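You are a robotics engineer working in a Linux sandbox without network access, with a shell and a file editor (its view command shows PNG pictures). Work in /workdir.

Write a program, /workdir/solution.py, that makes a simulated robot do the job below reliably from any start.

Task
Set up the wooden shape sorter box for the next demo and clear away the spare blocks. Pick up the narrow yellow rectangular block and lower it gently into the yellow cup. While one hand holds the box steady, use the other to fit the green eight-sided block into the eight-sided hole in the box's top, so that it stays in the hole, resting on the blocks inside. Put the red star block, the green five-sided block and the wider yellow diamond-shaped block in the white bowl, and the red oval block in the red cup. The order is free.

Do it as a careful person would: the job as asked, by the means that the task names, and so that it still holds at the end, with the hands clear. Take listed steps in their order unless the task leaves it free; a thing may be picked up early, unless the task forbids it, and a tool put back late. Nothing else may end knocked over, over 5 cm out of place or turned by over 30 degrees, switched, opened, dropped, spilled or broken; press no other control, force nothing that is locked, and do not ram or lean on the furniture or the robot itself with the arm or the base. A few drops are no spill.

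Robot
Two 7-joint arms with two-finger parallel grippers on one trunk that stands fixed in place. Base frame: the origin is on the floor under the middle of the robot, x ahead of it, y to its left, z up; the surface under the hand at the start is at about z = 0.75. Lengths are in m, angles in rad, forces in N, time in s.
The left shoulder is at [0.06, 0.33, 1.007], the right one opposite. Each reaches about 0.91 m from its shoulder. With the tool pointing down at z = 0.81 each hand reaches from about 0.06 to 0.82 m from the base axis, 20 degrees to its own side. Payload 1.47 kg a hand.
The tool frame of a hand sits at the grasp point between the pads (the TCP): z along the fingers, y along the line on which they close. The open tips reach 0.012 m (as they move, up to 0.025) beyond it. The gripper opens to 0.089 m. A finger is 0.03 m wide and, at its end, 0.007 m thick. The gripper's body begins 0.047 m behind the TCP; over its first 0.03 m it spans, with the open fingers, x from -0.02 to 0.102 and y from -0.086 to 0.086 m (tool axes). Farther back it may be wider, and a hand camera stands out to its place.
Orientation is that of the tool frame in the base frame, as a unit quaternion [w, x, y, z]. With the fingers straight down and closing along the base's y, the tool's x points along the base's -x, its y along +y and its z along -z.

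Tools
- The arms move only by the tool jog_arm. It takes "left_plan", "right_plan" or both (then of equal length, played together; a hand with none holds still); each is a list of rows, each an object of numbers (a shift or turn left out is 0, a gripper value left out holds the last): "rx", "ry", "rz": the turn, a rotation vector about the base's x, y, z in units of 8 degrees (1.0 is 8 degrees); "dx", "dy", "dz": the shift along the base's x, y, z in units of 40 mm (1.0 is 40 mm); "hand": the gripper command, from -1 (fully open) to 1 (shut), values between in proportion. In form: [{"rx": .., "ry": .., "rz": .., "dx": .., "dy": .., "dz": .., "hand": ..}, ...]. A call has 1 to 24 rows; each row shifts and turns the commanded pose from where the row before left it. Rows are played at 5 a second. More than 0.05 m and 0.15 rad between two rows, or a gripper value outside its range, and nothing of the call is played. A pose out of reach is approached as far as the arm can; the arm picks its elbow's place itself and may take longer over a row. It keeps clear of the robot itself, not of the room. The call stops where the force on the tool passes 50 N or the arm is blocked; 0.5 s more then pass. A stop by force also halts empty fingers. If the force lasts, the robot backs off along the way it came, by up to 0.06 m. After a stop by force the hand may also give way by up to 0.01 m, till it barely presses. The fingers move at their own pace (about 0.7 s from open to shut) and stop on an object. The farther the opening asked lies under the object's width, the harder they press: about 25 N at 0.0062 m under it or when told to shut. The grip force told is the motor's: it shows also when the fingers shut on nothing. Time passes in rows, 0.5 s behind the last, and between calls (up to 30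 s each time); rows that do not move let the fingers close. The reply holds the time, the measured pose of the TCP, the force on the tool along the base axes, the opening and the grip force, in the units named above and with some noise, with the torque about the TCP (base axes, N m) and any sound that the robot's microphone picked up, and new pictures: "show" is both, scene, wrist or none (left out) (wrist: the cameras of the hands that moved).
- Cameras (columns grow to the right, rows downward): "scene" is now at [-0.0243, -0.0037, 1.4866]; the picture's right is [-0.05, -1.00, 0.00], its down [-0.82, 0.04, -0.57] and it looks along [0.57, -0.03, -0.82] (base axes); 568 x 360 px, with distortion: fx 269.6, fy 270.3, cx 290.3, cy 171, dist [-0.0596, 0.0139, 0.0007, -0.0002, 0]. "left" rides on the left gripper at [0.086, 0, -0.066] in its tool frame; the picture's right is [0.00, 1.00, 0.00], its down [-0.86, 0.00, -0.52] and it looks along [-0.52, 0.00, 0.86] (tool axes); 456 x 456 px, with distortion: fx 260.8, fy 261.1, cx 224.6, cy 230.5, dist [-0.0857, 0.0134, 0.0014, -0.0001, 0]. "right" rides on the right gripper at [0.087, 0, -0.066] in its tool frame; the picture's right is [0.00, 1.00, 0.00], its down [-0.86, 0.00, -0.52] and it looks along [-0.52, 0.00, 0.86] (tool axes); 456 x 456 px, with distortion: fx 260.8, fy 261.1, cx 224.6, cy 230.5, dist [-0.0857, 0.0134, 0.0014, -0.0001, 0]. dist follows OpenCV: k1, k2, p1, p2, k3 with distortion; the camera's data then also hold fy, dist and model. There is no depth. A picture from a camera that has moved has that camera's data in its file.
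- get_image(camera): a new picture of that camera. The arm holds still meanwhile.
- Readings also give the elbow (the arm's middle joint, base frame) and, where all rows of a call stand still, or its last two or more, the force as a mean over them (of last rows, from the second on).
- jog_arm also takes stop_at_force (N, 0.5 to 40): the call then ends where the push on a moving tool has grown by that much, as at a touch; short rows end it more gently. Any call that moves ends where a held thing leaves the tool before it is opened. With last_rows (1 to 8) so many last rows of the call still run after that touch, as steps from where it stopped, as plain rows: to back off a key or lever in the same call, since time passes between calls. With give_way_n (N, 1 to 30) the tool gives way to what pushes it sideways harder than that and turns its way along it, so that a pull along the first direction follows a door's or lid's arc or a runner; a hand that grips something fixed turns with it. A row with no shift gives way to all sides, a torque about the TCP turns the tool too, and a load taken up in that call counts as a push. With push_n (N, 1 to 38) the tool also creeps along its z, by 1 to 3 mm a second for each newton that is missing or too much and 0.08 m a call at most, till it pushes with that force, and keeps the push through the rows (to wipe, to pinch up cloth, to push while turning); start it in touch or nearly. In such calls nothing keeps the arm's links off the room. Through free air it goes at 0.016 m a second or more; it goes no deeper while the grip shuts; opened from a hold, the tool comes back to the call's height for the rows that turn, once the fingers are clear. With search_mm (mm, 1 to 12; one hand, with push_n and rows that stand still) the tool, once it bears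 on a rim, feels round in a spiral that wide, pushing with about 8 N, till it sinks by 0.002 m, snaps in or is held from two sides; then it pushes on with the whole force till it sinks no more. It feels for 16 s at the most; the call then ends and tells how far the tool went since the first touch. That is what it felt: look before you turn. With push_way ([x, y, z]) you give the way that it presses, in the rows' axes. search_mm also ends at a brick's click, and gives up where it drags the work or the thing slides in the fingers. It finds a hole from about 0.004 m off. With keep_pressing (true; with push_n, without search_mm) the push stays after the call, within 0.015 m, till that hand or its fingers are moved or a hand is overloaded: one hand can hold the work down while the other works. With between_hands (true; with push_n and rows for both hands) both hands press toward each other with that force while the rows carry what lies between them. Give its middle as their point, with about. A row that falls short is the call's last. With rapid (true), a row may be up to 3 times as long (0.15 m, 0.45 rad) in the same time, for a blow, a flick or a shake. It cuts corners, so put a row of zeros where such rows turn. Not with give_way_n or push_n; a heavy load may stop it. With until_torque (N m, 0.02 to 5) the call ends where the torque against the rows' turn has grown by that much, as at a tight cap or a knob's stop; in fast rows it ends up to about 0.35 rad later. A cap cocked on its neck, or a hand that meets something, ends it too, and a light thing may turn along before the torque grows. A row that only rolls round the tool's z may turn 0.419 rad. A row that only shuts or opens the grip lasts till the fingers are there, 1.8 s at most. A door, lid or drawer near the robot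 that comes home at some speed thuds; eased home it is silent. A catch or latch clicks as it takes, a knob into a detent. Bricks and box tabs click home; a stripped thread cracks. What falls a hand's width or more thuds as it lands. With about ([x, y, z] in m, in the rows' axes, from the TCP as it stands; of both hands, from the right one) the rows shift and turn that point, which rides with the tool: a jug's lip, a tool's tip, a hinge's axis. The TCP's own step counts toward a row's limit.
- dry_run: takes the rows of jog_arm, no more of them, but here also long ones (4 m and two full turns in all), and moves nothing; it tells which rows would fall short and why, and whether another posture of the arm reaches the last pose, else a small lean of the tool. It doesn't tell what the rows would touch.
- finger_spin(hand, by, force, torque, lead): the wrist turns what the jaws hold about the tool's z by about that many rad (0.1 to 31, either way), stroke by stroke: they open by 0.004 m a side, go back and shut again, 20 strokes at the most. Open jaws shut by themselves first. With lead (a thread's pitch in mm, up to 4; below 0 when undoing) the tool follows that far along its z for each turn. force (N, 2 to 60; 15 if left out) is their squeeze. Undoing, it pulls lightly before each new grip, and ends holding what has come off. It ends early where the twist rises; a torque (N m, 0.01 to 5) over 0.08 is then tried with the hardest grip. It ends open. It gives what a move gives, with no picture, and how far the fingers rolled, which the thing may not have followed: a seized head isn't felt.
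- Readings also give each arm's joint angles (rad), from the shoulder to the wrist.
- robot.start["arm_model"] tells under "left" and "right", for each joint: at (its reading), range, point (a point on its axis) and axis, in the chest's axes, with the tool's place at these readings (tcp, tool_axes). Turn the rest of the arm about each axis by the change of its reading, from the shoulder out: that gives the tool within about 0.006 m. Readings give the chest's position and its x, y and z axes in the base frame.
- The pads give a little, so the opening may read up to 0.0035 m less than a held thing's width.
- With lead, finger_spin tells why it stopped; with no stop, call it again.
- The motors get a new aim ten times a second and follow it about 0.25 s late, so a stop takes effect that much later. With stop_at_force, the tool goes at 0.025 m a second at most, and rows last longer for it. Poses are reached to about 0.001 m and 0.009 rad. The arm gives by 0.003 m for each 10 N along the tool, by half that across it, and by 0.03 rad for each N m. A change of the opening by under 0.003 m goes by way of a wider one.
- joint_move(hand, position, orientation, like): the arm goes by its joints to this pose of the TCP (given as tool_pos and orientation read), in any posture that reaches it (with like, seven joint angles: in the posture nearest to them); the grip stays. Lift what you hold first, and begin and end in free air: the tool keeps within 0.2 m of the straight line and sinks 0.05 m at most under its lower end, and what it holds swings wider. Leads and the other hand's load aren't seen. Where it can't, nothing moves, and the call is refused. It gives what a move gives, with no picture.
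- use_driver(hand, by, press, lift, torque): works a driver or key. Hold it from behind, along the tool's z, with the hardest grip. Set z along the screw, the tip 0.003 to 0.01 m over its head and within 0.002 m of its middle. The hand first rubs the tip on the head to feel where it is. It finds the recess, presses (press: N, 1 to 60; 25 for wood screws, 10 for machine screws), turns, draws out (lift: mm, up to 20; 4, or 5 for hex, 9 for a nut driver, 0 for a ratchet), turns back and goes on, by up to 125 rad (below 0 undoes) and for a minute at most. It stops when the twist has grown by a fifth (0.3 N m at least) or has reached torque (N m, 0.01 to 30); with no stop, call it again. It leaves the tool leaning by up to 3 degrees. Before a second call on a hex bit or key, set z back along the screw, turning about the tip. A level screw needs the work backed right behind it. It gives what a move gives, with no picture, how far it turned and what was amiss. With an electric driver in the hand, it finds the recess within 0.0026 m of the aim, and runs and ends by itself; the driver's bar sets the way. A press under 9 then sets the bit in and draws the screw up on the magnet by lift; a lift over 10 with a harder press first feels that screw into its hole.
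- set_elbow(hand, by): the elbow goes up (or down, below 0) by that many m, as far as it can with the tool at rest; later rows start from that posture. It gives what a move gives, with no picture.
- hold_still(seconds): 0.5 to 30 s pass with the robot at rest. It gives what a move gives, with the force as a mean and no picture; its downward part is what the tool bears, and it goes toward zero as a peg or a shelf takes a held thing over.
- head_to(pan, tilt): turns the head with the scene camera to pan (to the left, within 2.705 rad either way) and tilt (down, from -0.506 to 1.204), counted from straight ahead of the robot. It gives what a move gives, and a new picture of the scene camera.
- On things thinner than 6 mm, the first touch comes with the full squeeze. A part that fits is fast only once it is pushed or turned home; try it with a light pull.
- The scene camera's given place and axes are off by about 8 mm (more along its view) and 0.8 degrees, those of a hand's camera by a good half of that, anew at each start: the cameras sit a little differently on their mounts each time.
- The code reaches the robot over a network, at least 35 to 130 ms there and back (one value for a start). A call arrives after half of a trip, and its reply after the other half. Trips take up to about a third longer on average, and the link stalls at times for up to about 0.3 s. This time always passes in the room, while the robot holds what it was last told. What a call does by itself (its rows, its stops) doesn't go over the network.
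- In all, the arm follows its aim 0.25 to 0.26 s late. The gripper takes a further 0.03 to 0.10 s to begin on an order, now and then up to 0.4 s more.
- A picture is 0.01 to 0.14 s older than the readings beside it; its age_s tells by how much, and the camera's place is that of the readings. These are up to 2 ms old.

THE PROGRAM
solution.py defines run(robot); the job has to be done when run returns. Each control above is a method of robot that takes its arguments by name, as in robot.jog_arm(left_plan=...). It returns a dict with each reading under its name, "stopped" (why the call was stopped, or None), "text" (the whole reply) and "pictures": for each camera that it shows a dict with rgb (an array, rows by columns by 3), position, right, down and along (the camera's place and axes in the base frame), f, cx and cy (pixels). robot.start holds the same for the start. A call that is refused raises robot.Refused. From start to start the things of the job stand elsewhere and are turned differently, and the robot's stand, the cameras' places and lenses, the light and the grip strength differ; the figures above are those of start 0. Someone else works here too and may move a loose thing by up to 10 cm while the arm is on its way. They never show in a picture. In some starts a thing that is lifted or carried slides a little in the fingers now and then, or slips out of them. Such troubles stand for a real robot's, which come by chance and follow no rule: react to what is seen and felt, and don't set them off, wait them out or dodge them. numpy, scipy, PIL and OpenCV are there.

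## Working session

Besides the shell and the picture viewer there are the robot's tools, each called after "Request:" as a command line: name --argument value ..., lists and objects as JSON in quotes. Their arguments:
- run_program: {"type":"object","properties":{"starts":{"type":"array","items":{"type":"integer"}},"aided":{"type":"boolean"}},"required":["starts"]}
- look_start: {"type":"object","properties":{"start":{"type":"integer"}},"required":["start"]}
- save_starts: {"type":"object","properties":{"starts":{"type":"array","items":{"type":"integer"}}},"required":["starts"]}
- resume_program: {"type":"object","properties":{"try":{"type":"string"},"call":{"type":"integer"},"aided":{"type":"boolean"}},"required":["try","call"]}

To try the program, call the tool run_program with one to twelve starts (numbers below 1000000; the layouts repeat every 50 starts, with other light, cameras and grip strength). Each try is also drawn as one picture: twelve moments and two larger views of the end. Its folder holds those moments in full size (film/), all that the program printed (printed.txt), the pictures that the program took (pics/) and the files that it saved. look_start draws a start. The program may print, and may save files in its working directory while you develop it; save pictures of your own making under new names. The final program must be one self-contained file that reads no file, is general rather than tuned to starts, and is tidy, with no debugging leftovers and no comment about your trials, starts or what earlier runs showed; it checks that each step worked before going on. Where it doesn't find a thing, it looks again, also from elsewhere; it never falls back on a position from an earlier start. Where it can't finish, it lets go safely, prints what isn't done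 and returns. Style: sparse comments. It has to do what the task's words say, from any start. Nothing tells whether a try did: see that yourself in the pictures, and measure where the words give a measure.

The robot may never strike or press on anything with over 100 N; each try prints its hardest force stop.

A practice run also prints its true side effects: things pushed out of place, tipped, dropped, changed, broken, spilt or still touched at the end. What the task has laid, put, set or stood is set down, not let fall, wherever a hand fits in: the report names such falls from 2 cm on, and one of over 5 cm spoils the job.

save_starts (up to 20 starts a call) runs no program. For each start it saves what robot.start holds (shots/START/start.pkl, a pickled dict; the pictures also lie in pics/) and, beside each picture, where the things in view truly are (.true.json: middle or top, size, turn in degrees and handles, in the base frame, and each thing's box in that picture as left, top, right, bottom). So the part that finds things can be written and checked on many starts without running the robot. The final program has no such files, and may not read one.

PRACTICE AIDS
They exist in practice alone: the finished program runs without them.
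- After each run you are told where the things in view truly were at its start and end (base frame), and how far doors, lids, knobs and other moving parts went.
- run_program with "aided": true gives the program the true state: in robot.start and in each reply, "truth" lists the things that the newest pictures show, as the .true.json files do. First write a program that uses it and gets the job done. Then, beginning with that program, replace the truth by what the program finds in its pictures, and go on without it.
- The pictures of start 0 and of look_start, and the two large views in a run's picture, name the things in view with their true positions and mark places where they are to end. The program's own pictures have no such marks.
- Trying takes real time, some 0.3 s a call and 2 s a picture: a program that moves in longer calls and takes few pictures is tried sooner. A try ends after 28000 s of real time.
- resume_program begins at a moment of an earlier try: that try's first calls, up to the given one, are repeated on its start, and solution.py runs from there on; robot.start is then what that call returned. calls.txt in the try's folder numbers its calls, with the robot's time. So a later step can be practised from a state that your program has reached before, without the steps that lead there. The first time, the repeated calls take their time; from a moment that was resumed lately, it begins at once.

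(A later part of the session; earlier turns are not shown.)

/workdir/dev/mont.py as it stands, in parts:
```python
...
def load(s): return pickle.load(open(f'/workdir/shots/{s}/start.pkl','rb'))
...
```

View /workdir/dev/m0.png

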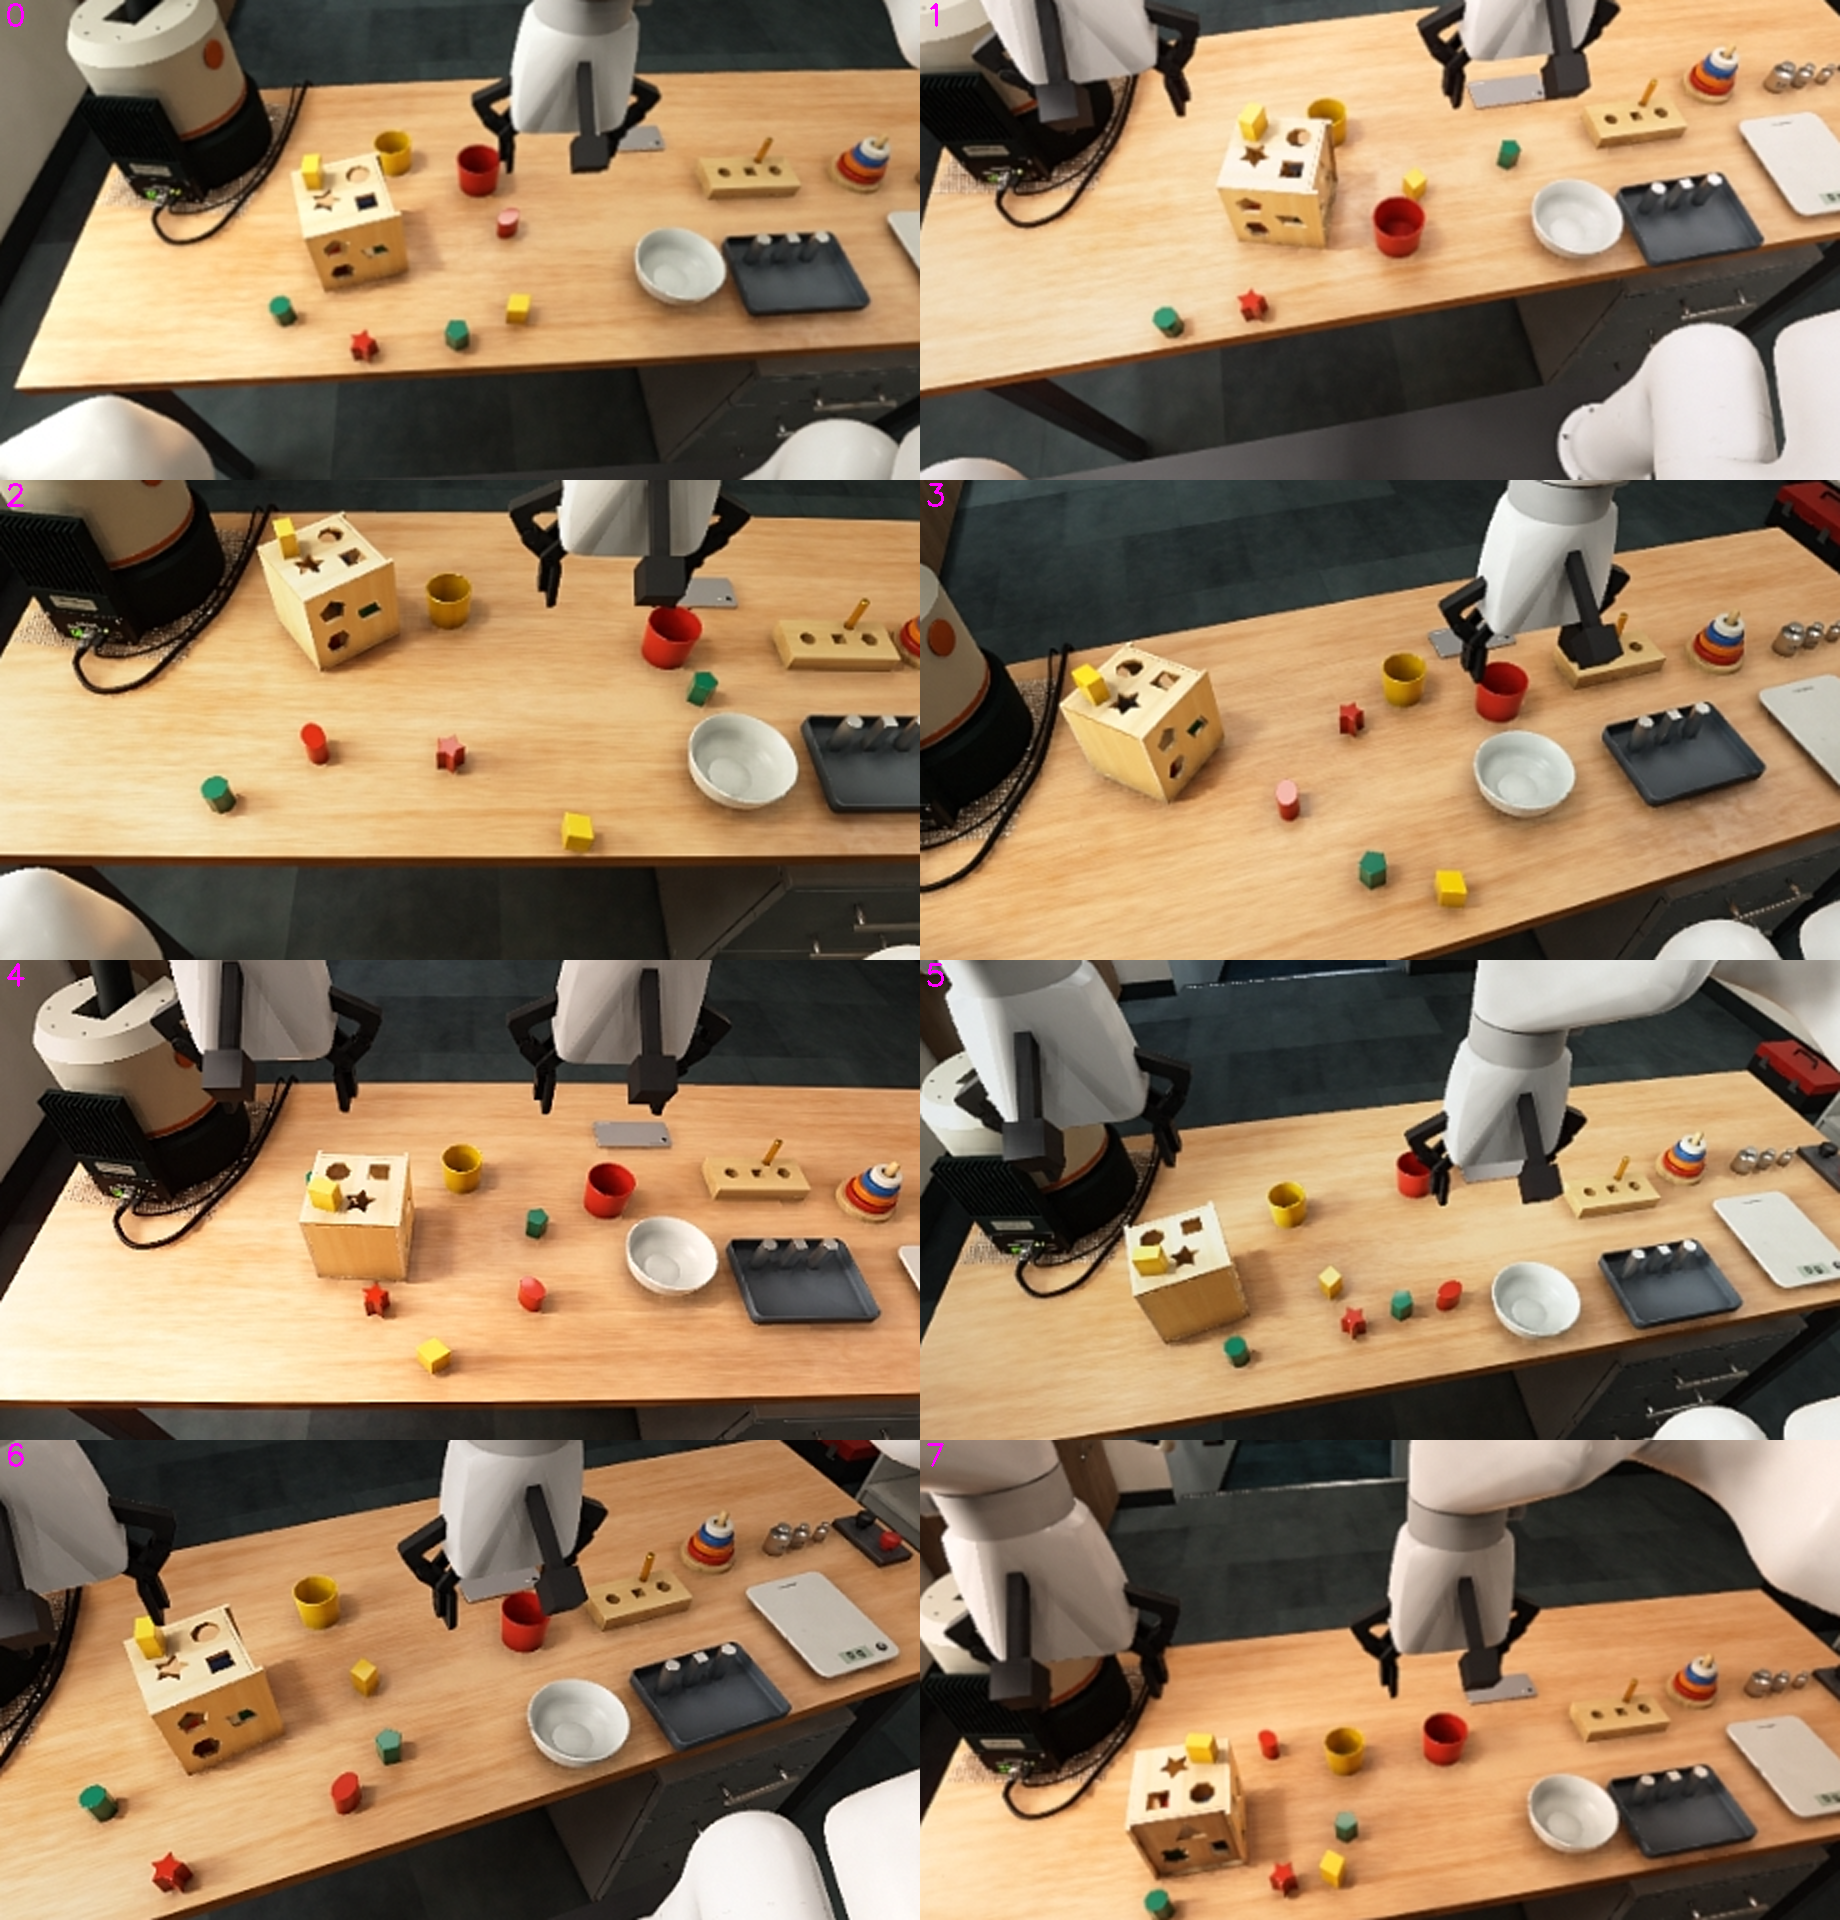

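View /workdir/dev/m8.png

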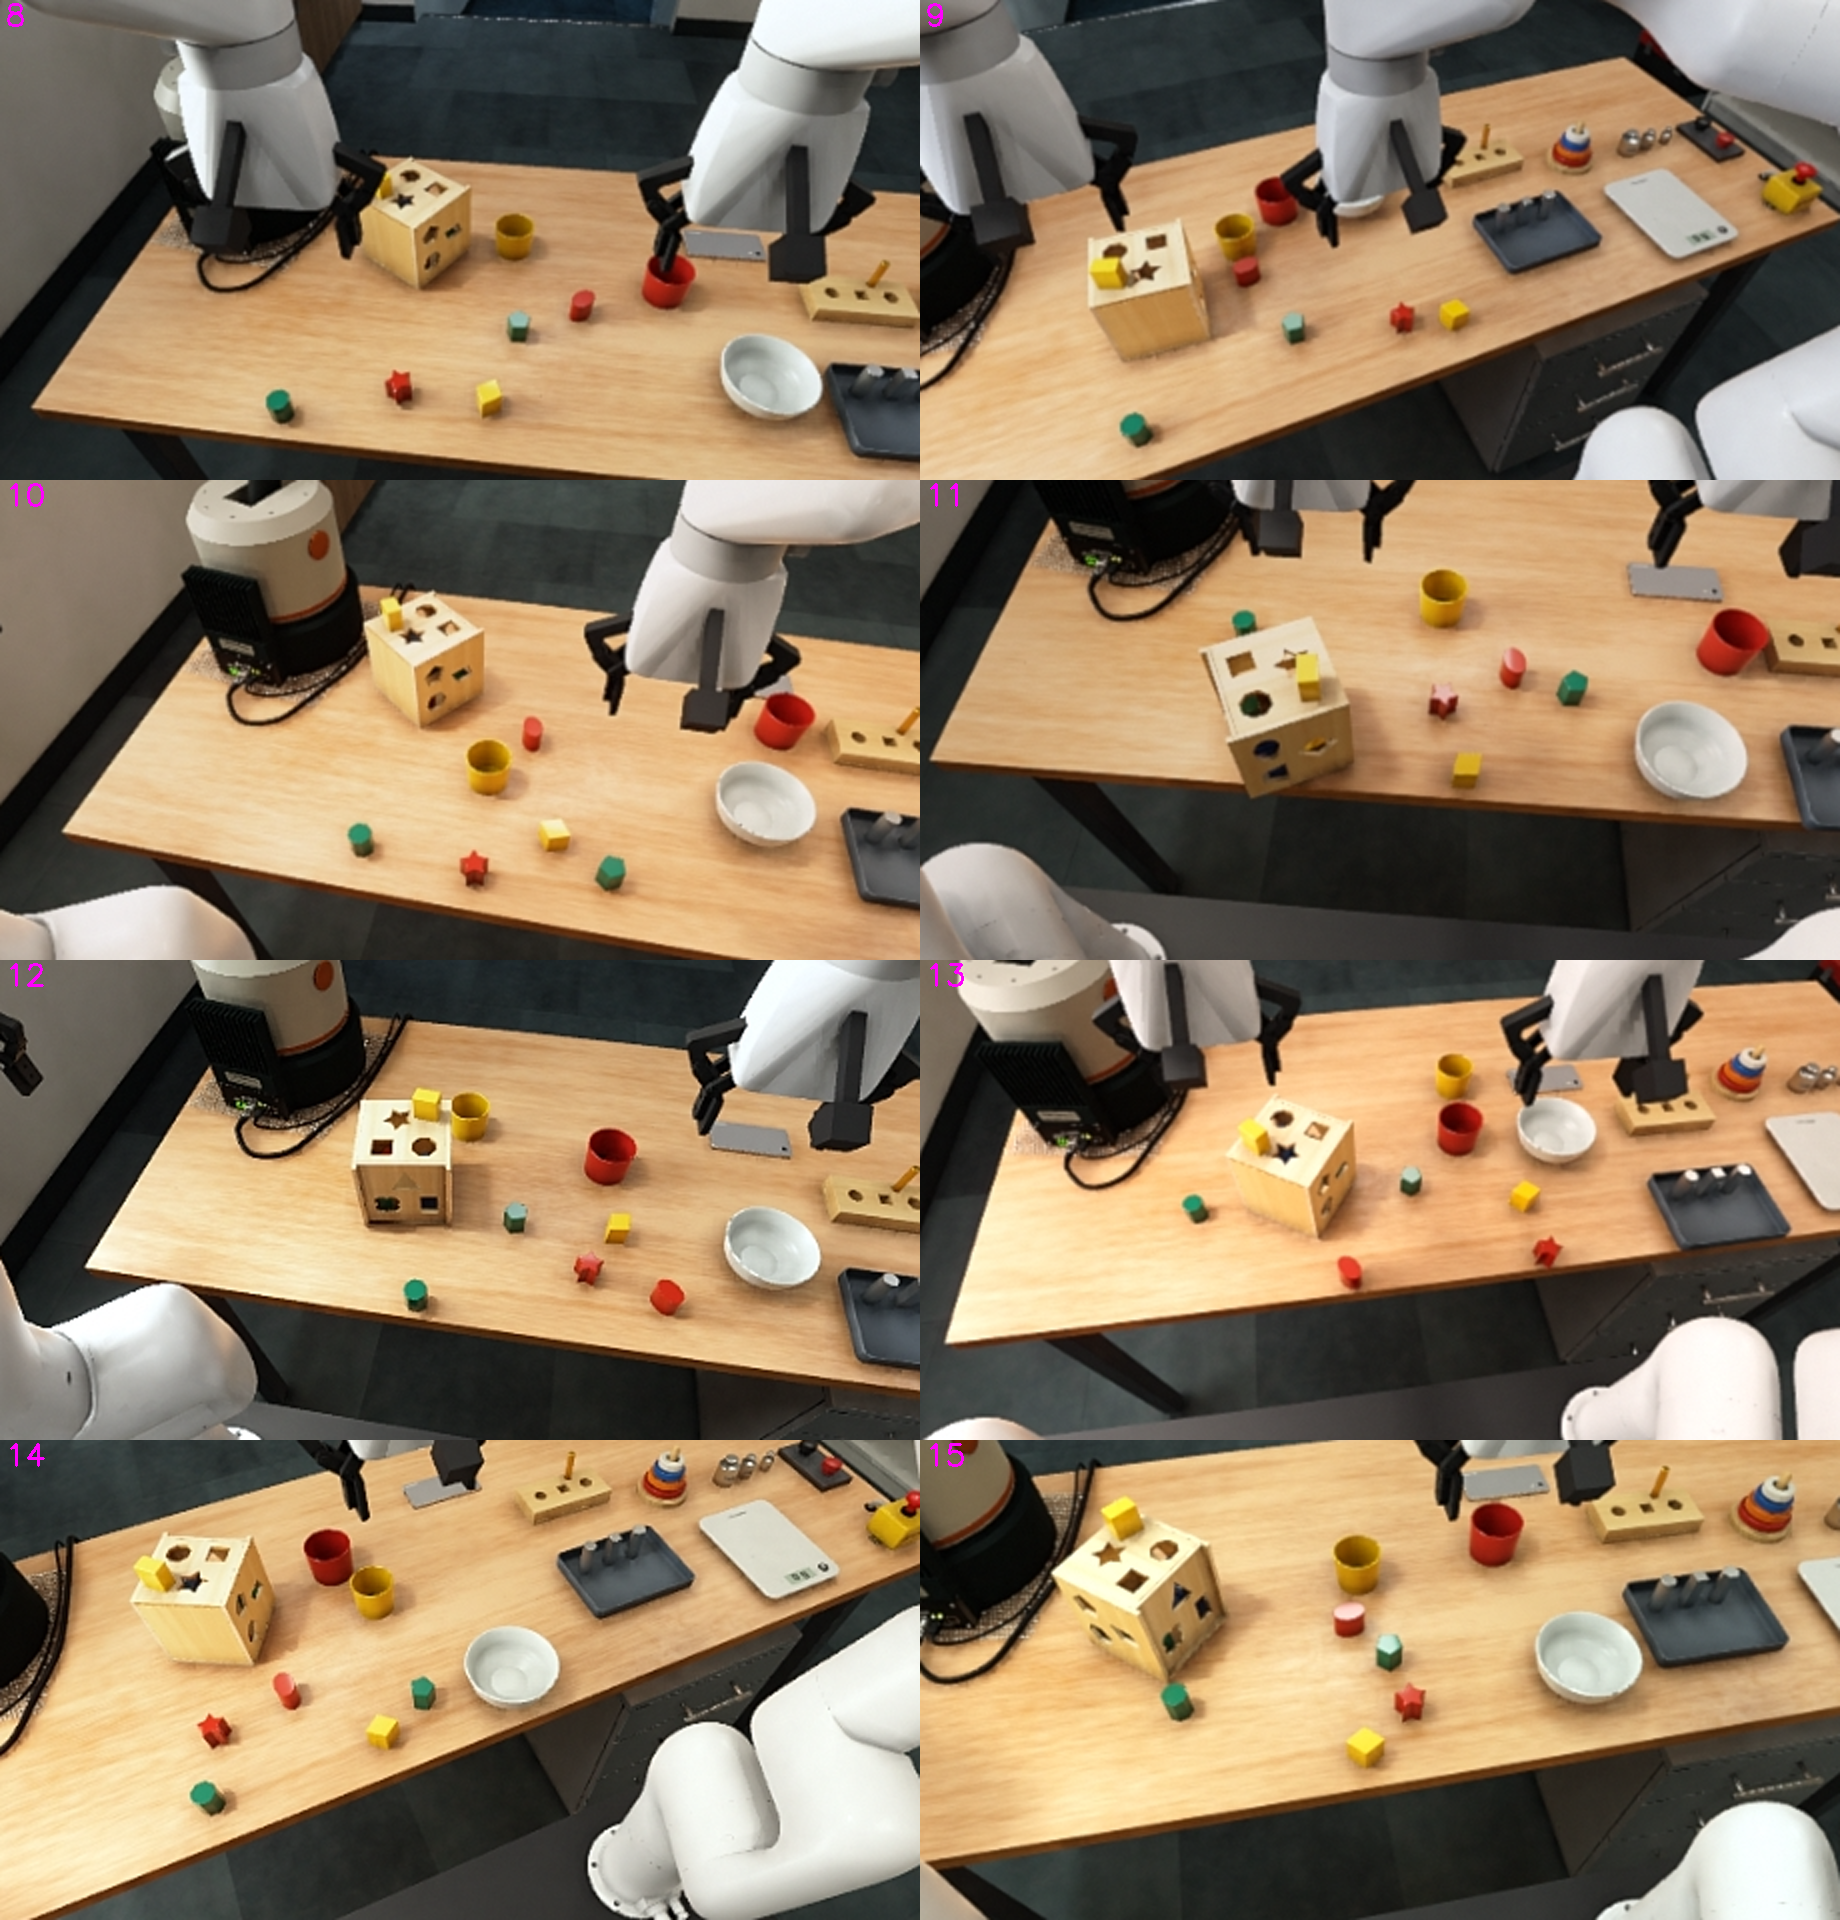

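```bash
cd /workdir; cat > dev/truth.py <<'E'
import json,pickle
def truth(s):
    T={}
    for c in ['scene','left','right']:
        for t in json.load(open(f'/workdir/shots/{s}/pics/000_{c}.true.json'))['things']:
            T[t['name']+('_top' if 'top' in t else '')]=t
    return T
E
python3 - <<'E'
import sys; sys.path.insert(0,'dev')
from truth import truth
import numpy as np
names=['shape sorter box','octagon block','star block','pentagon block','diamond block','oval block','cup yellow_top','cup red_top','bowl_top']
print(names)
alln={}
for s in range(40):
    T=truth(s)
    for n,t in T.items(): alln.setdefault(n,[]).append(t)
    row=f'{s:2d} '
    for n in names:
        t=T.get(n)
        if t: 
            c=t.get('centre',t.get('top')); row+=f'{c[0]:.2f},{c[1]:5.2f} '
            if n=='shape sorter box': row+=f"{t['yaw']:5.0f} "
        else: row+='    --     '
        row+='|'
    b=T['shape sorter box']; a=np.radians(b['yaw']); R=np.array([[np.cos(a),np.sin(a)],[-np.sin(a),np.cos(a)]])
    for n in ['rectangle block','octagon hole_top']:
        t=T.get(n)
        if t:
            c=np.array(t.get('centre',t.get('top')))
            row+=f" {np.round(R@(c[:2]-b['centre'][:2]),3)} {(t['yaw']-b['yaw']+180)%360-180:.0f}"
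    print(row)
for n,l in alln.items():
    P=np.array([t.get('centre',t.get('top')) for t in l])
    print(n,len(l),P.min(0),P.max(0),set(tuple(t.get('size',[])) for t in l),set(t.get('tilt') for t in l))
E
```

```text
['shape sorter box', 'octagon block', 'star block', 'pentagon block', 'diamond block', 'oval block', 'cup yellow_top', 'cup red_top', 'bowl_top']
 0 0.55, 0.15   105 |0.42, 0.26 |0.35, 0.13 |0.36,-0.01 |0.40,-0.10 |0.58,-0.10 |0.75, 0.10 |    --     |0.45,-0.36 | [ 0.037 -0.035] -16 [-0.028 -0.032] 0
 1 0.53, 0.04    73 |0.35, 0.24 |0.35, 0.11 |0.56,-0.34 |0.53,-0.17 |    --     |0.68,-0.05 |0.44,-0.12 |0.40,-0.40 | [ 0.037 -0.035] -15 [-0.028 -0.032] 0
 2 0.72, 0.19   126 |0.40, 0.31 |0.46, 0.01 |0.57,-0.36 |0.34,-0.15 |0.47, 0.19 |0.74, 0.01 |0.67,-0.32 |0.43,-0.37 | [ 0.036 -0.035] -16 [-0.028 -0.032] 0
 3 0.68, 0.11   137 |0.29, 0.12 |0.65,-0.18 |0.39,-0.14 |0.33,-0.23 |0.52,-0.06 |0.70,-0.29 |    --     |0.46,-0.38 | [ 0.037 -0.035] -16 [-0.028 -0.032] 0
 4 0.54, 0.14   178 |0.66, 0.24 |0.41, 0.12 |0.56,-0.14 |0.33, 0.03 |0.43,-0.12 |0.68,-0.01 |0.63,-0.26 |0.48,-0.33 | [ 0.036 -0.036] -16 [-0.028 -0.031] 0
 5 0.53, 0.20  -167 |0.40, 0.14 |0.42,-0.05 |0.44,-0.13 |0.51,-0.02 |0.44,-0.21 |0.69, 0.04 |0.73,-0.22 |0.40,-0.34 | [ 0.037 -0.035] -16 [-0.028 -0.032] 0
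 6 0.59, 0.10   101 |0.49, 0.27 |0.36, 0.19 |0.45,-0.11 |0.58,-0.12 |0.40,-0.04 |0.76,-0.08 |0.60,-0.39 |0.39,-0.37 | [ 0.037 -0.035] -16 [-0.027 -0.031] 0
 7 0.50, 0.19     2 |0.38, 0.24 |0.39, 0.06 |0.46,-0.04 |0.40,-0.01 |0.66, 0.07 |0.61,-0.06 |0.61,-0.24 |0.41,-0.40 | [ 0.037 -0.035] -16 [-0.028 -0.031] 0
 8 0.77, 0.19   147 |0.41, 0.33 |0.46, 0.16 |0.59,-0.00 |0.46, 0.03 |0.65,-0.10 |0.80, 0.02 |0.71,-0.25 |0.52,-0.37 | [ 0.037 -0.035] -16 [-0.028 -0.032] 0
 9 0.63, 0.08   176 |0.43, 0.14 |0.47,-0.28 |0.51,-0.11 |0.44,-0.36 |0.66,-0.07 |0.74,-0.07 |0.80,-0.17 |0.78,-0.31 | [ 0.036 -0.035] -16 [-0.028 -0.032] 0
10 0.72, 0.23   140 |0.38, 0.25 |0.37, 0.08 |0.40,-0.10 |0.45,-0.02 |0.63, 0.03 |0.54, 0.09 |0.73,-0.38 |0.54,-0.32 | [ 0.037 -0.034] -16 [-0.028 -0.032] 0
11 0.39, 0.18   -64 |0.56, 0.27 |0.46,-0.03 |0.49,-0.21 |0.35,-0.06 |0.52,-0.13 |0.63,-0.02 |0.58,-0.45 |0.39,-0.35 | [ 0.037 -0.035] -16 [-0.027 -0.031] 0
12 0.55, 0.19     9 |0.34, 0.14 |0.43,-0.11 |0.51, 0.01 |0.51,-0.15 |0.40,-0.23 |0.71, 0.12 |    --     |0.50,-0.38 | [ 0.037 -0.035] -16 [-0.027 -0.032] 0
13 0.52, 0.06   147 |0.50, 0.24 |0.34,-0.32 |0.50,-0.13 |0.45,-0.32 |0.34,-0.01 |0.74,-0.25 |0.60,-0.23 |0.57,-0.40 | [ 0.037 -0.035] -16 [-0.028 -0.031] 0
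14 0.68, 0.07   151 |0.38, 0.16 |0.48, 0.12 |0.42,-0.17 |0.38,-0.10 |0.50, 0.01 |0.63,-0.17 |0.74,-0.13 |0.39,-0.31 | [ 0.036 -0.035] -16 [-0.027 -0.031] 0
15 0.62, 0.18    49 |0.47, 0.16 |0.42,-0.14 |0.50,-0.13 |0.36,-0.07 |0.57,-0.09 |0.67,-0.11 |0.69,-0.33 |0.43,-0.38 | [ 0.037 -0.035] -16 [-0.028 -0.032] 0
16 0.49, 0.18    19 |0.35, 0.29 |0.53, 0.02 |0.54,-0.07 |0.42,-0.12 |0.39, 0.03 |0.73, 0.03 |    --     |0.41,-0.36 | [ 0.037 -0.035] -16 [-0.028 -0.032] 0
17 0.56, 0.16    64 |0.37, 0.28 |0.45,-0.10 |0.61,-0.31 |0.53,-0.30 |0.36, 0.04 |0.52,-0.00 |0.72,-0.21 |0.38,-0.35 | [ 0.036 -0.036] -16 [-0.028 -0.031] 0
18 0.41, 0.02   169 |0.40, 0.17 |0.39,-0.11 |0.66,-0.19 |0.40,-0.17 |0.58,-0.26 |0.74, 0.07 |0.74,-0.08 |0.48,-0.28 | [ 0.036 -0.035] -16 [-0.028 -0.031] 0
19 0.54, 0.17   121 |0.37, 0.25 |0.34, 0.12 |0.37,-0.17 |0.60,-0.17 |0.68, 0.13 |    --     |0.65,-0.33 |0.43,-0.30 | [ 0.036 -0.035] -16 [-0.028 -0.031] 0
20 0.65,-0.01  -137 |0.44, 0.17 |0.41,-0.16 |0.64,-0.45 |0.70,-0.29 |0.43,-0.04 |0.59,-0.22 |    --     |0.49,-0.39 | [ 0.037 -0.035] -16 [-0.028 -0.031] 0
21 0.60, 0.16  -122 |0.53, 0.31 |0.46, 0.01 |0.64,-0.29 |0.45,-0.11 |0.41, 0.12 |0.77,-0.13 |0.59,-0.13 |0.45,-0.24 | [ 0.037 -0.035] -16 [-0.028 -0.031] 0
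22 0.55, 0.13   -41 |0.38, 0.09 |0.45,-0.17 |0.46,-0.11 |0.55,-0.09 |0.68,-0.23 |0.71,-0.06 |0.62,-0.37 |0.41,-0.39 | [ 0.037 -0.035] -16 [-0.028 -0.032] 0
23 0.71, 0.18   -91 |0.43, 0.28 |0.39, 0.02 |0.48,-0.08 |0.53, 0.08 |0.67,-0.10 |0.81,-0.08 |    --     |0.42,-0.19 | [ 0.037 -0.035] -16 [-0.027 -0.031] 0
24 0.67, 0.15   122 |0.42, 0.15 |0.60,-0.12 |0.61,-0.23 |0.45,-0.14 |0.60, 0.01 |0.78,-0.12 |0.67,-0.45 |0.44,-0.34 | [ 0.037 -0.035] -16 [-0.028 -0.031] 0
25 0.45, 0.05  -126 |0.61, 0.11 |0.64,-0.06 |0.80,-0.34 |0.48,-0.11 |0.52,-0.28 |0.71, 0.08 |0.69,-0.30 |0.55,-0.41 | [ 0.037 -0.035] -16 [-0.028 -0.031] 0
26 0.44, 0.04    85 |0.36, 0.16 |0.36,-0.17 |0.36,-0.24 |0.57,-0.02 |0.55,-0.10 |0.71, 0.02 |0.67,-0.19 |0.50,-0.32 | [ 0.037 -0.035] -16 [-0.027 -0.032] 0
27 0.49, 0.14   -50 |0.29, 0.22 |0.34,-0.08 |0.37,-0.16 |0.29,-0.42 |0.63, 0.01 |0.68, 0.10 |0.65,-0.19 |0.46,-0.33 | [ 0.037 -0.035] -15 [-0.028 -0.032] 0
28 0.59, 0.13    60 |0.41, 0.19 |0.34,-0.03 |0.75,-0.12 |0.37, 0.05 |0.55,-0.07 |0.57,-0.23 |0.69,-0.39 |0.42,-0.17 | [ 0.037 -0.035] -16 [-0.028 -0.032] 0
29 0.44, 0.10    -4 |0.36, 0.24 |0.29,-0.04 |0.35,-0.22 |0.30,-0.31 |0.49,-0.05 |0.69, 0.15 |    --     |0.46,-0.36 | [ 0.036 -0.035] -16 [-0.028 -0.032] 0
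30 0.54, 0.15   105 |0.29, 0.03 |0.39, 0.00 |0.39,-0.33 |0.56,-0.21 |0.52,-0.13 |0.71,-0.06 |0.46,-0.24 |0.57,-0.45 | [ 0.037 -0.035] -16 [-0.028 -0.032] 0
31 0.65, 0.11  -105 |0.39, 0.17 |0.58,-0.06 |0.67,-0.13 |0.44,-0.06 |0.37,-0.09 |0.75,-0.04 |0.59,-0.17 |0.54,-0.36 | [ 0.037 -0.035] -16 [-0.028 -0.031] 0
32 0.71, 0.18  -107 |0.48, 0.22 |0.46,-0.03 |0.37, 0.01 |0.32,-0.13 |0.62,-0.11 |0.43, 0.12 |0.53,-0.21 |0.33,-0.25 | [ 0.037 -0.035] -16 [-0.027 -0.031] 0
33 0.45, 0.18   -84 |0.33, 0.22 |0.30, 0.05 |0.51,-0.16 |0.28,-0.24 |0.53,-0.07 |0.69, 0.01 |0.43,-0.06 |0.48,-0.36 | [ 0.038 -0.035] -16 [-0.027 -0.031] 0
34 0.74, 0.12  -126 |0.45, 0.09 |0.40,-0.01 |0.67,-0.37 |0.58,-0.25 |0.51, 0.02 |0.45,-0.12 |0.76,-0.19 |0.49,-0.39 | [ 0.037 -0.035] -16 [-0.028 -0.031] 0
35 0.64, 0.14  -135 |0.53, 0.28 |0.52,-0.09 |0.45, 0.02 |0.35, 0.05 |0.64,-0.13 |    --     |0.69,-0.27 |0.49,-0.37 | [ 0.037 -0.035] -15 [-0.028 -0.032] 0
36 0.67, 0.15    98 |0.46, 0.03 |0.37,-0.03 |0.61,-0.12 |0.57,-0.28 |0.47,-0.24 |0.76,-0.07 |0.69,-0.21 |0.52,-0.42 | [ 0.036 -0.035] -16 [-0.028 -0.031] 0
37 0.64, 0.07  -102 |0.50, 0.14 |0.39,-0.11 |0.64,-0.18 |0.51,-0.17 |0.58,-0.27 |0.76,-0.13 |0.72,-0.36 |0.48,-0.41 | [ 0.037 -0.035] -16 [-0.028 -0.032] 0
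38 0.60, 0.14  -145 |0.31, 0.09 |0.33, 0.15 |0.47, 0.00 |0.34,-0.10 |0.55,-0.18 |0.45,-0.19 |0.69,-0.24 |0.41,-0.37 | [ 0.036 -0.035] -16 [-0.028 -0.032] 0
39 0.35, 0.07   146 |0.56, 0.30 |0.51,-0.00 |0.40,-0.12 |0.32,-0.18 |0.60,-0.10 |0.58,-0.01 |0.70,-0.08 |0.52,-0.39 | [ 0.037 -0.034] -15 [-0.028 -0.032] 0
rectangle block 40 [ 0.341 -0.005  0.913] [0.758 0.283 0.913] {(0.024, 0.038, 0.04)} {0}
cup yellow_top 38 [ 0.428 -0.287  0.754] [0.806 0.154 0.754] {(0.043, 0.043)} {None}
shape sorter box 40 [ 0.352 -0.005  0.821] [0.77  0.233 0.821] {(0.142, 0.14, 0.143)} {0}
octagon block 40 [0.286 0.026 0.77 ] [0.656 0.33  0.77 ] {(0.033, 0.033, 0.04)} {0}
octagon hole_top 40 [0.349 0.006 0.886] [0.811 0.242 0.886] {(0.036, 0.036)} {None}
star block 40 [ 0.291 -0.322  0.77 ] [0.646 0.186 0.77 ] {(0.041, 0.039, 0.04)} {0}
bowl_top 40 [ 0.333 -0.449  0.757] [ 0.776 -0.166  0.757] {(0.057, 0.057)} {None}
pentagon block 40 [ 0.347 -0.449  0.77 ] [0.798 0.018 0.77 ] {(0.037, 0.035, 0.04)} {0}
diamond block 40 [ 0.284 -0.418  0.77 ] [0.7   0.084 0.77 ] {(0.049, 0.04, 0.04)} {0}
oval block 39 [ 0.343 -0.282  0.77 ] [0.682 0.192 0.77 ] {(0.031, 0.045, 0.04)} {0}
sliding lid 24 [ 0.363 -0.022  0.829] [0.726 0.245 0.829] {()} {None}
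trapezoid block 14 [ 0.36  -0.031  0.779] [0.707 0.229 0.779] {(0.03, 0.04, 0.04)} {0}
bowl 19 [ 0.376 -0.41   0.778] [ 0.548 -0.166  0.778] {(0.14, 0.136, 0.056)} {0}
clover block 27 [0.342 0.005 0.839] [0.677 0.25  0.839] {(0.036, 0.036, 0.04)} {90}
cup red_top 33 [ 0.431 -0.447  0.754] [ 0.803 -0.058  0.754] {(0.05, 0.05)} {None}
nesting cup 9 [ 0.428 -0.425  0.78 ] [0.625 0.115 0.781] {(0.08, 0.078, 0.062), (0.07, 0.069, 0.059)} {0}
triangle block 9 [ 0.369 -0.017  0.779] [0.539 0.232 0.779] {(0.04, 0.037, 0.04)} {0}
round power plug 2 [0.618 0.471 0.771] [0.668 0.521 0.771] {(0.024, 0.024, 0.055)} {90}
network plug 2 [0.622 0.447 0.776] [0.672 0.497 0.776] {(0.013, 0.01, 0.039)} {90}
controller turret 1 [0.784 0.442 0.944] [0.784 0.442 0.944] {()} {None}
hexagon block 17 [0.396 0.009 0.805] [0.677 0.212 0.805] {(0.038, 0.033, 0.04)} {90}
square block 8 [0.342 0.042 0.774] [0.643 0.183 0.774] {(0.028, 0.028, 0.04)} {90}
parallelogram block 12 [0.363 0.006 0.779] [0.659 0.215 0.779] {(0.042, 0.023, 0.04)} {0}
```

```bash
cd /workdir; cat > solution.py <<'E'
import numpy as np, pickle, time, os
from scipy.spatial.transform import Rotation as Rot

def pose(r, h):
    w,x,y,z = r[h+'_orientation']
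    return np.array(r[h+'_tool_pos'],float), Rot.from_quat([x,y,z,w]).as_matrix()
def down(yaw):
    return Rot.from_euler('z',yaw).as_matrix() @ np.diag([1.,-1,-1])
def run(robot):
    print(os.getcwd(), os.listdir('.'), [a for a in dir(robot) if not a.startswith('_')])
    S={'r':robot.start}
    T={}
    log=[]
    def note(r):
        S['r']=r
        for t in r.get('truth',[]) or []:
            T[t['name']+('_top' if 'top' in t else '')]=t
    print(type(robot.start['truth']), str(robot.start['truth'])[:300])
    note(robot.start)
    def move(h,p,rv=None,hand=None,show=None):
        p0,R0=pose(S['r'],h)
        d=np.array(p)-p0; rv=np.zeros(3) if rv is None else np.array(rv)
        n=int(max(1,np.ceil(np.linalg.norm(d)/0.04),np.ceil(np.linalg.norm(rv)/0.14)))
        row=dict(zip(['dx','dy','dz','rx','ry','rz'],map(float,list(d/n/0.04)+list(np.degrees(rv)/n/8))))
        if hand is not None: row['hand']=hand
        t=time.time()
        kw={h+'_plan':[row]*n}
        if show: kw['show']=show
        r=robot.jog_arm(**kw); note(r)
        print(h,'err',np.round(pose(r,h)[0]-p,4),n,r['time'],r['stopped'],round(time.time()-t,2),r[h+'_joint angles'],r[h+'_orientation'])
        if show: log.append({k:v for k,v in r.items()})
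        return r
    r=move('right',[0.35,-0.35,1.1]); print(r['text'])
    o=np.array(T['octagon block']['centre']); b=np.array(T['shape sorter box']['centre'])
    move('left',[0.35,0.3,1.1])
    move('left',[0.35,0.3,1.1],[0,0,-1.57])
    move('left',[0.35,0.3,1.1],[0,0,-1.57],show='both')
    move('left',[b[0],b[1],1.05],show='both')
    move('left',[b[0],b[1],0.99],show='wrist')
    move('left',[o[0]-0.02,o[1],1.0],show='wrist')
    move('left',[o[0]-0.02,o[1],1.0],[0,0,1.57],show='wrist')
    move('left',[o[0],o[1],0.86],show='wrist')
    for g in [-0.5,0,0.25,0.5,1]:
        r=move('left',[o[0],o[1],0.86],hand=g)
        r=move('left',[o[0],o[1],0.86],hand=g,show='both'); print(g,r['left_opening'],r['left_grip_force'])
    move('left',[0.35,0.35,1.0],hand=-1)
    for n in ['star block','pentagon block','diamond block','oval block','bowl_top','cup red_top']:
        if n not in T: continue
        c=T[n].get('centre',T[n].get('top'))
        move('right',[c[0],c[1],1.0])
        move('right',[c[0],c[1],0.87],show='wrist')
        move('right',[c[0],c[1],1.0])
    r=robot.dry_run(right_plan=[{'dx':10.0}]); print(r['text']); print(r.keys())
    r=robot.get_image(camera='left'); print(r['text']); print(r.keys())
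    r=robot.head_to(pan=0,tilt=0.95); print(r['text'])
    pickle.dump(log,open('log.pkl','wb'))
E
```

```text
(no output)
```

Request:
run_program --starts '[0]' --aided true

```text
start 0: the program ran to its end; ended at 66 s after 41 calls; force stops 0; side effects: none; picture: runs/003_start0/film.png
truly, at the start (base frame, m): rectangle block middle [0.572, 0.199, 0.913], turned 89.0 degrees; cup yellow top [0.754, 0.095, 0.754], turned 77.0 degrees; shape sorter box middle [0.548, 0.154, 0.821], turned 105.0 degrees; octagon block middle [0.419, 0.263, 0.77], turned -121.0 degrees; octagon hole top [0.586, 0.135, 0.886], turned 105.0 degrees; star block middle [0.352, 0.132, 0.77], turned -105.0 degrees; bowl top [0.453, -0.363, 0.757], turned 168.0 degrees; pentagon block middle [0.363, -0.008, 0.77], turned -133.0 degrees; diamond block middle [0.402, -0.103, 0.77], turned -57.0 degrees; oval block middle [0.576, -0.105, 0.77], turned -136.0 degrees; sliding lid middle [0.563, 0.095, 0.829], slid to -0.0 (shut 0.0, open 0.12); trapezoid block middle [0.517, 0.107, 0.779], turned -75.0 degrees; bowl middle [0.453, -0.363, 0.778], turned 168.0 degrees; clover block middle [0.593, 0.139, 0.839], turned -165.0 degrees
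truly, at the end (base frame, m): rectangle block middle [0.572, 0.199, 0.913], turned 89.0 degrees; cup yellow top [0.754, 0.095, 0.754], turned 77.0 degrees; shape sorter box middle [0.548, 0.154, 0.821], turned 105.0 degrees; octagon block middle [0.419, 0.263, 0.77], turned -121.0 degrees; octagon hole top [0.586, 0.135, 0.886], turned 105.0 degrees; star block middle [0.352, 0.132, 0.77], turned -105.0 degrees; bowl top [0.453, -0.363, 0.757], turned 168.0 degrees; pentagon block middle [0.363, -0.008, 0.77], turned -133.0 degrees; diamond block middle [0.402, -0.103, 0.77], turned -57.0 degrees; oval block middle [0.576, -0.105, 0.77], turned -136.0 degrees; cup red top [0.695, -0.062, 0.754], turned 97.0 degrees; nesting cup middle [0.695, -0.062, 0.781], turned 97.0 degrees; sliding lid middle [0.563, 0.095, 0.829], slid to -0.0 (shut 0.0, open 0.12); clover block middle [0.593, 0.139, 0.839], turned -165.0 degrees; nesting cup middle [0.754, 0.095, 0.78], turned 77.0 degrees; hexagon block middle [0.593, 0.139, 0.805], turned 105.0 degrees
truly, parts that move: sliding lid slides from 0 (shut) to 120 (open) mm: -0 at the start, -0 to -0 on the way, -0 at the end
-0.001, 1.0, 0.001]
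right err [-0.0009  0.0012 -0.0005] 4 45.5 None 0.88 [0.892, -0.054, -0.302, 2.403, -0.023, 0.794, -2.532] [-0.001, 0.0, 1.0, -0.001]
right err [ 0.0019 -0.0013 -0.0016] 4 47.7 None 0.71 [0.873, -0.222, -0.269, 2.176, -0.063, 1.182, -2.506] [0.0, 0.0, 1.0, 0.0]
right err [ 0.0016 -0.0007 -0.0022] 5 49.3 None 0.73 [0.754, 0.328, -0.414, 1.56, 0.136, 1.283, -2.822] [-0.001, 0.0, 1.0, 0.0]
right err [-0.0011  0.      0.003 ] 4 50.7 None 0.83 [0.721, 0.422, -0.353, 1.789, 0.175, 0.96, -2.845] [0.0, 0.0, 1.0, 0.0]
right err [-0.0004  0.0004  0.0026] 4 52.2 None 0.59 [0.731, 0.316, -0.382, 1.56, 0.12, 1.288, -2.81] [0.001, 0.0, 1.0, 0.0]
right err [ 0.0016  0.0016 -0.0012] 8 55.2 None 0.95 [0.595, -0.33, -0.602, 2.222, -0.197, 1.203, -3.051] [0.0, 0.0, 1.0, 0.0]
right err [-0.0021 -0.0013 -0.0002] 4 56.5 None 1.0 [0.866, -0.187, -0.946, 2.461, -0.211, 0.805, -3.065] [-0.002, 0.0, 1.0, 0.0]
right err [0.0022 0.0006 0.0015] 4 57.9 None 0.5 [0.803, -0.391, -0.775, 2.21, -0.286, 1.229, -2.976] [0.001, 0.001, 1.0, 0.0]
right err [-0.0078 -0.0064 -0.0024] 10 61.5 None 1.27 [0.494, 1.012, -0.431, 0.442, 0.368, 1.721, -2.833] [0.0, -0.002, 1.0, 0.001]
right err [ 0.0014 -0.0002  0.0016] 4 63.6 None 1.28 [0.606, 0.951, -0.421, 0.948, 0.353, 1.302, -2.89] [0.001, -0.002, 1.0, 0.001]
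right err [-0.0016 -0.0011 -0.0205] 4 65.2 None 0.65 [0.464, 1.086, -0.367, 0.351, 0.328, 1.723, -2.806] [0.002, -0.002, 1.0, 0.001]
right hand would fall short: row 1 (row 1: the arm is stretched; short by 0.399 m and 0.0 rad; no clear posture reaches the last pose from here)
dict_keys(['stopped', 'text', 'right hand would fall short', 'truth', 'pictures'])
taken
dict_keys(['stopped', 'text', 'taken', 'truth', 'pictures'])
time: 66.5
left_tool_pos: [0.3503, 0.3506, 1.0015]
left_orientation: [-0.001, 0.708, 0.706, -0.002]
left_ft_force: [-0.9, 0.2, -0.1]
left_ft_torque: [-0.02, 0.0, 0.04]
left_opening: 0.0885
left_grip_force: 0.0
left_joint angles: [-0.049, -0.646, -0.019, 2.508, -0.01, 1.285, 1.508]
left_elbow: [-0.0752, 0.3234, 1.273]
right_tool_pos: [0.6933, -0.0632, 0.9797]
right_orientation: [0.002, -0.002, 1.0, 0.001]
right_ft_force: [0.1, 0.2, 0.8]
right_ft_torque: [0.0, 0.02, 0.01]
right_opening: 0.0888
right_grip_force: 0.1
right_joint angles: [0.468, 1.075, -0.367, 0.368, 0.325, 1.716, -2.808]
right_elbow: [0.3197, -0.2197, 1.104]
chest position: [-0.0001, -0.0, 1.007]
chest axes: [[1.0, 0.0, 0.0], [0.0, 1.0, 0.0], [0.0, 0.0, 1.0]]
head pan, tilt: [-0.002, 0.949]
```

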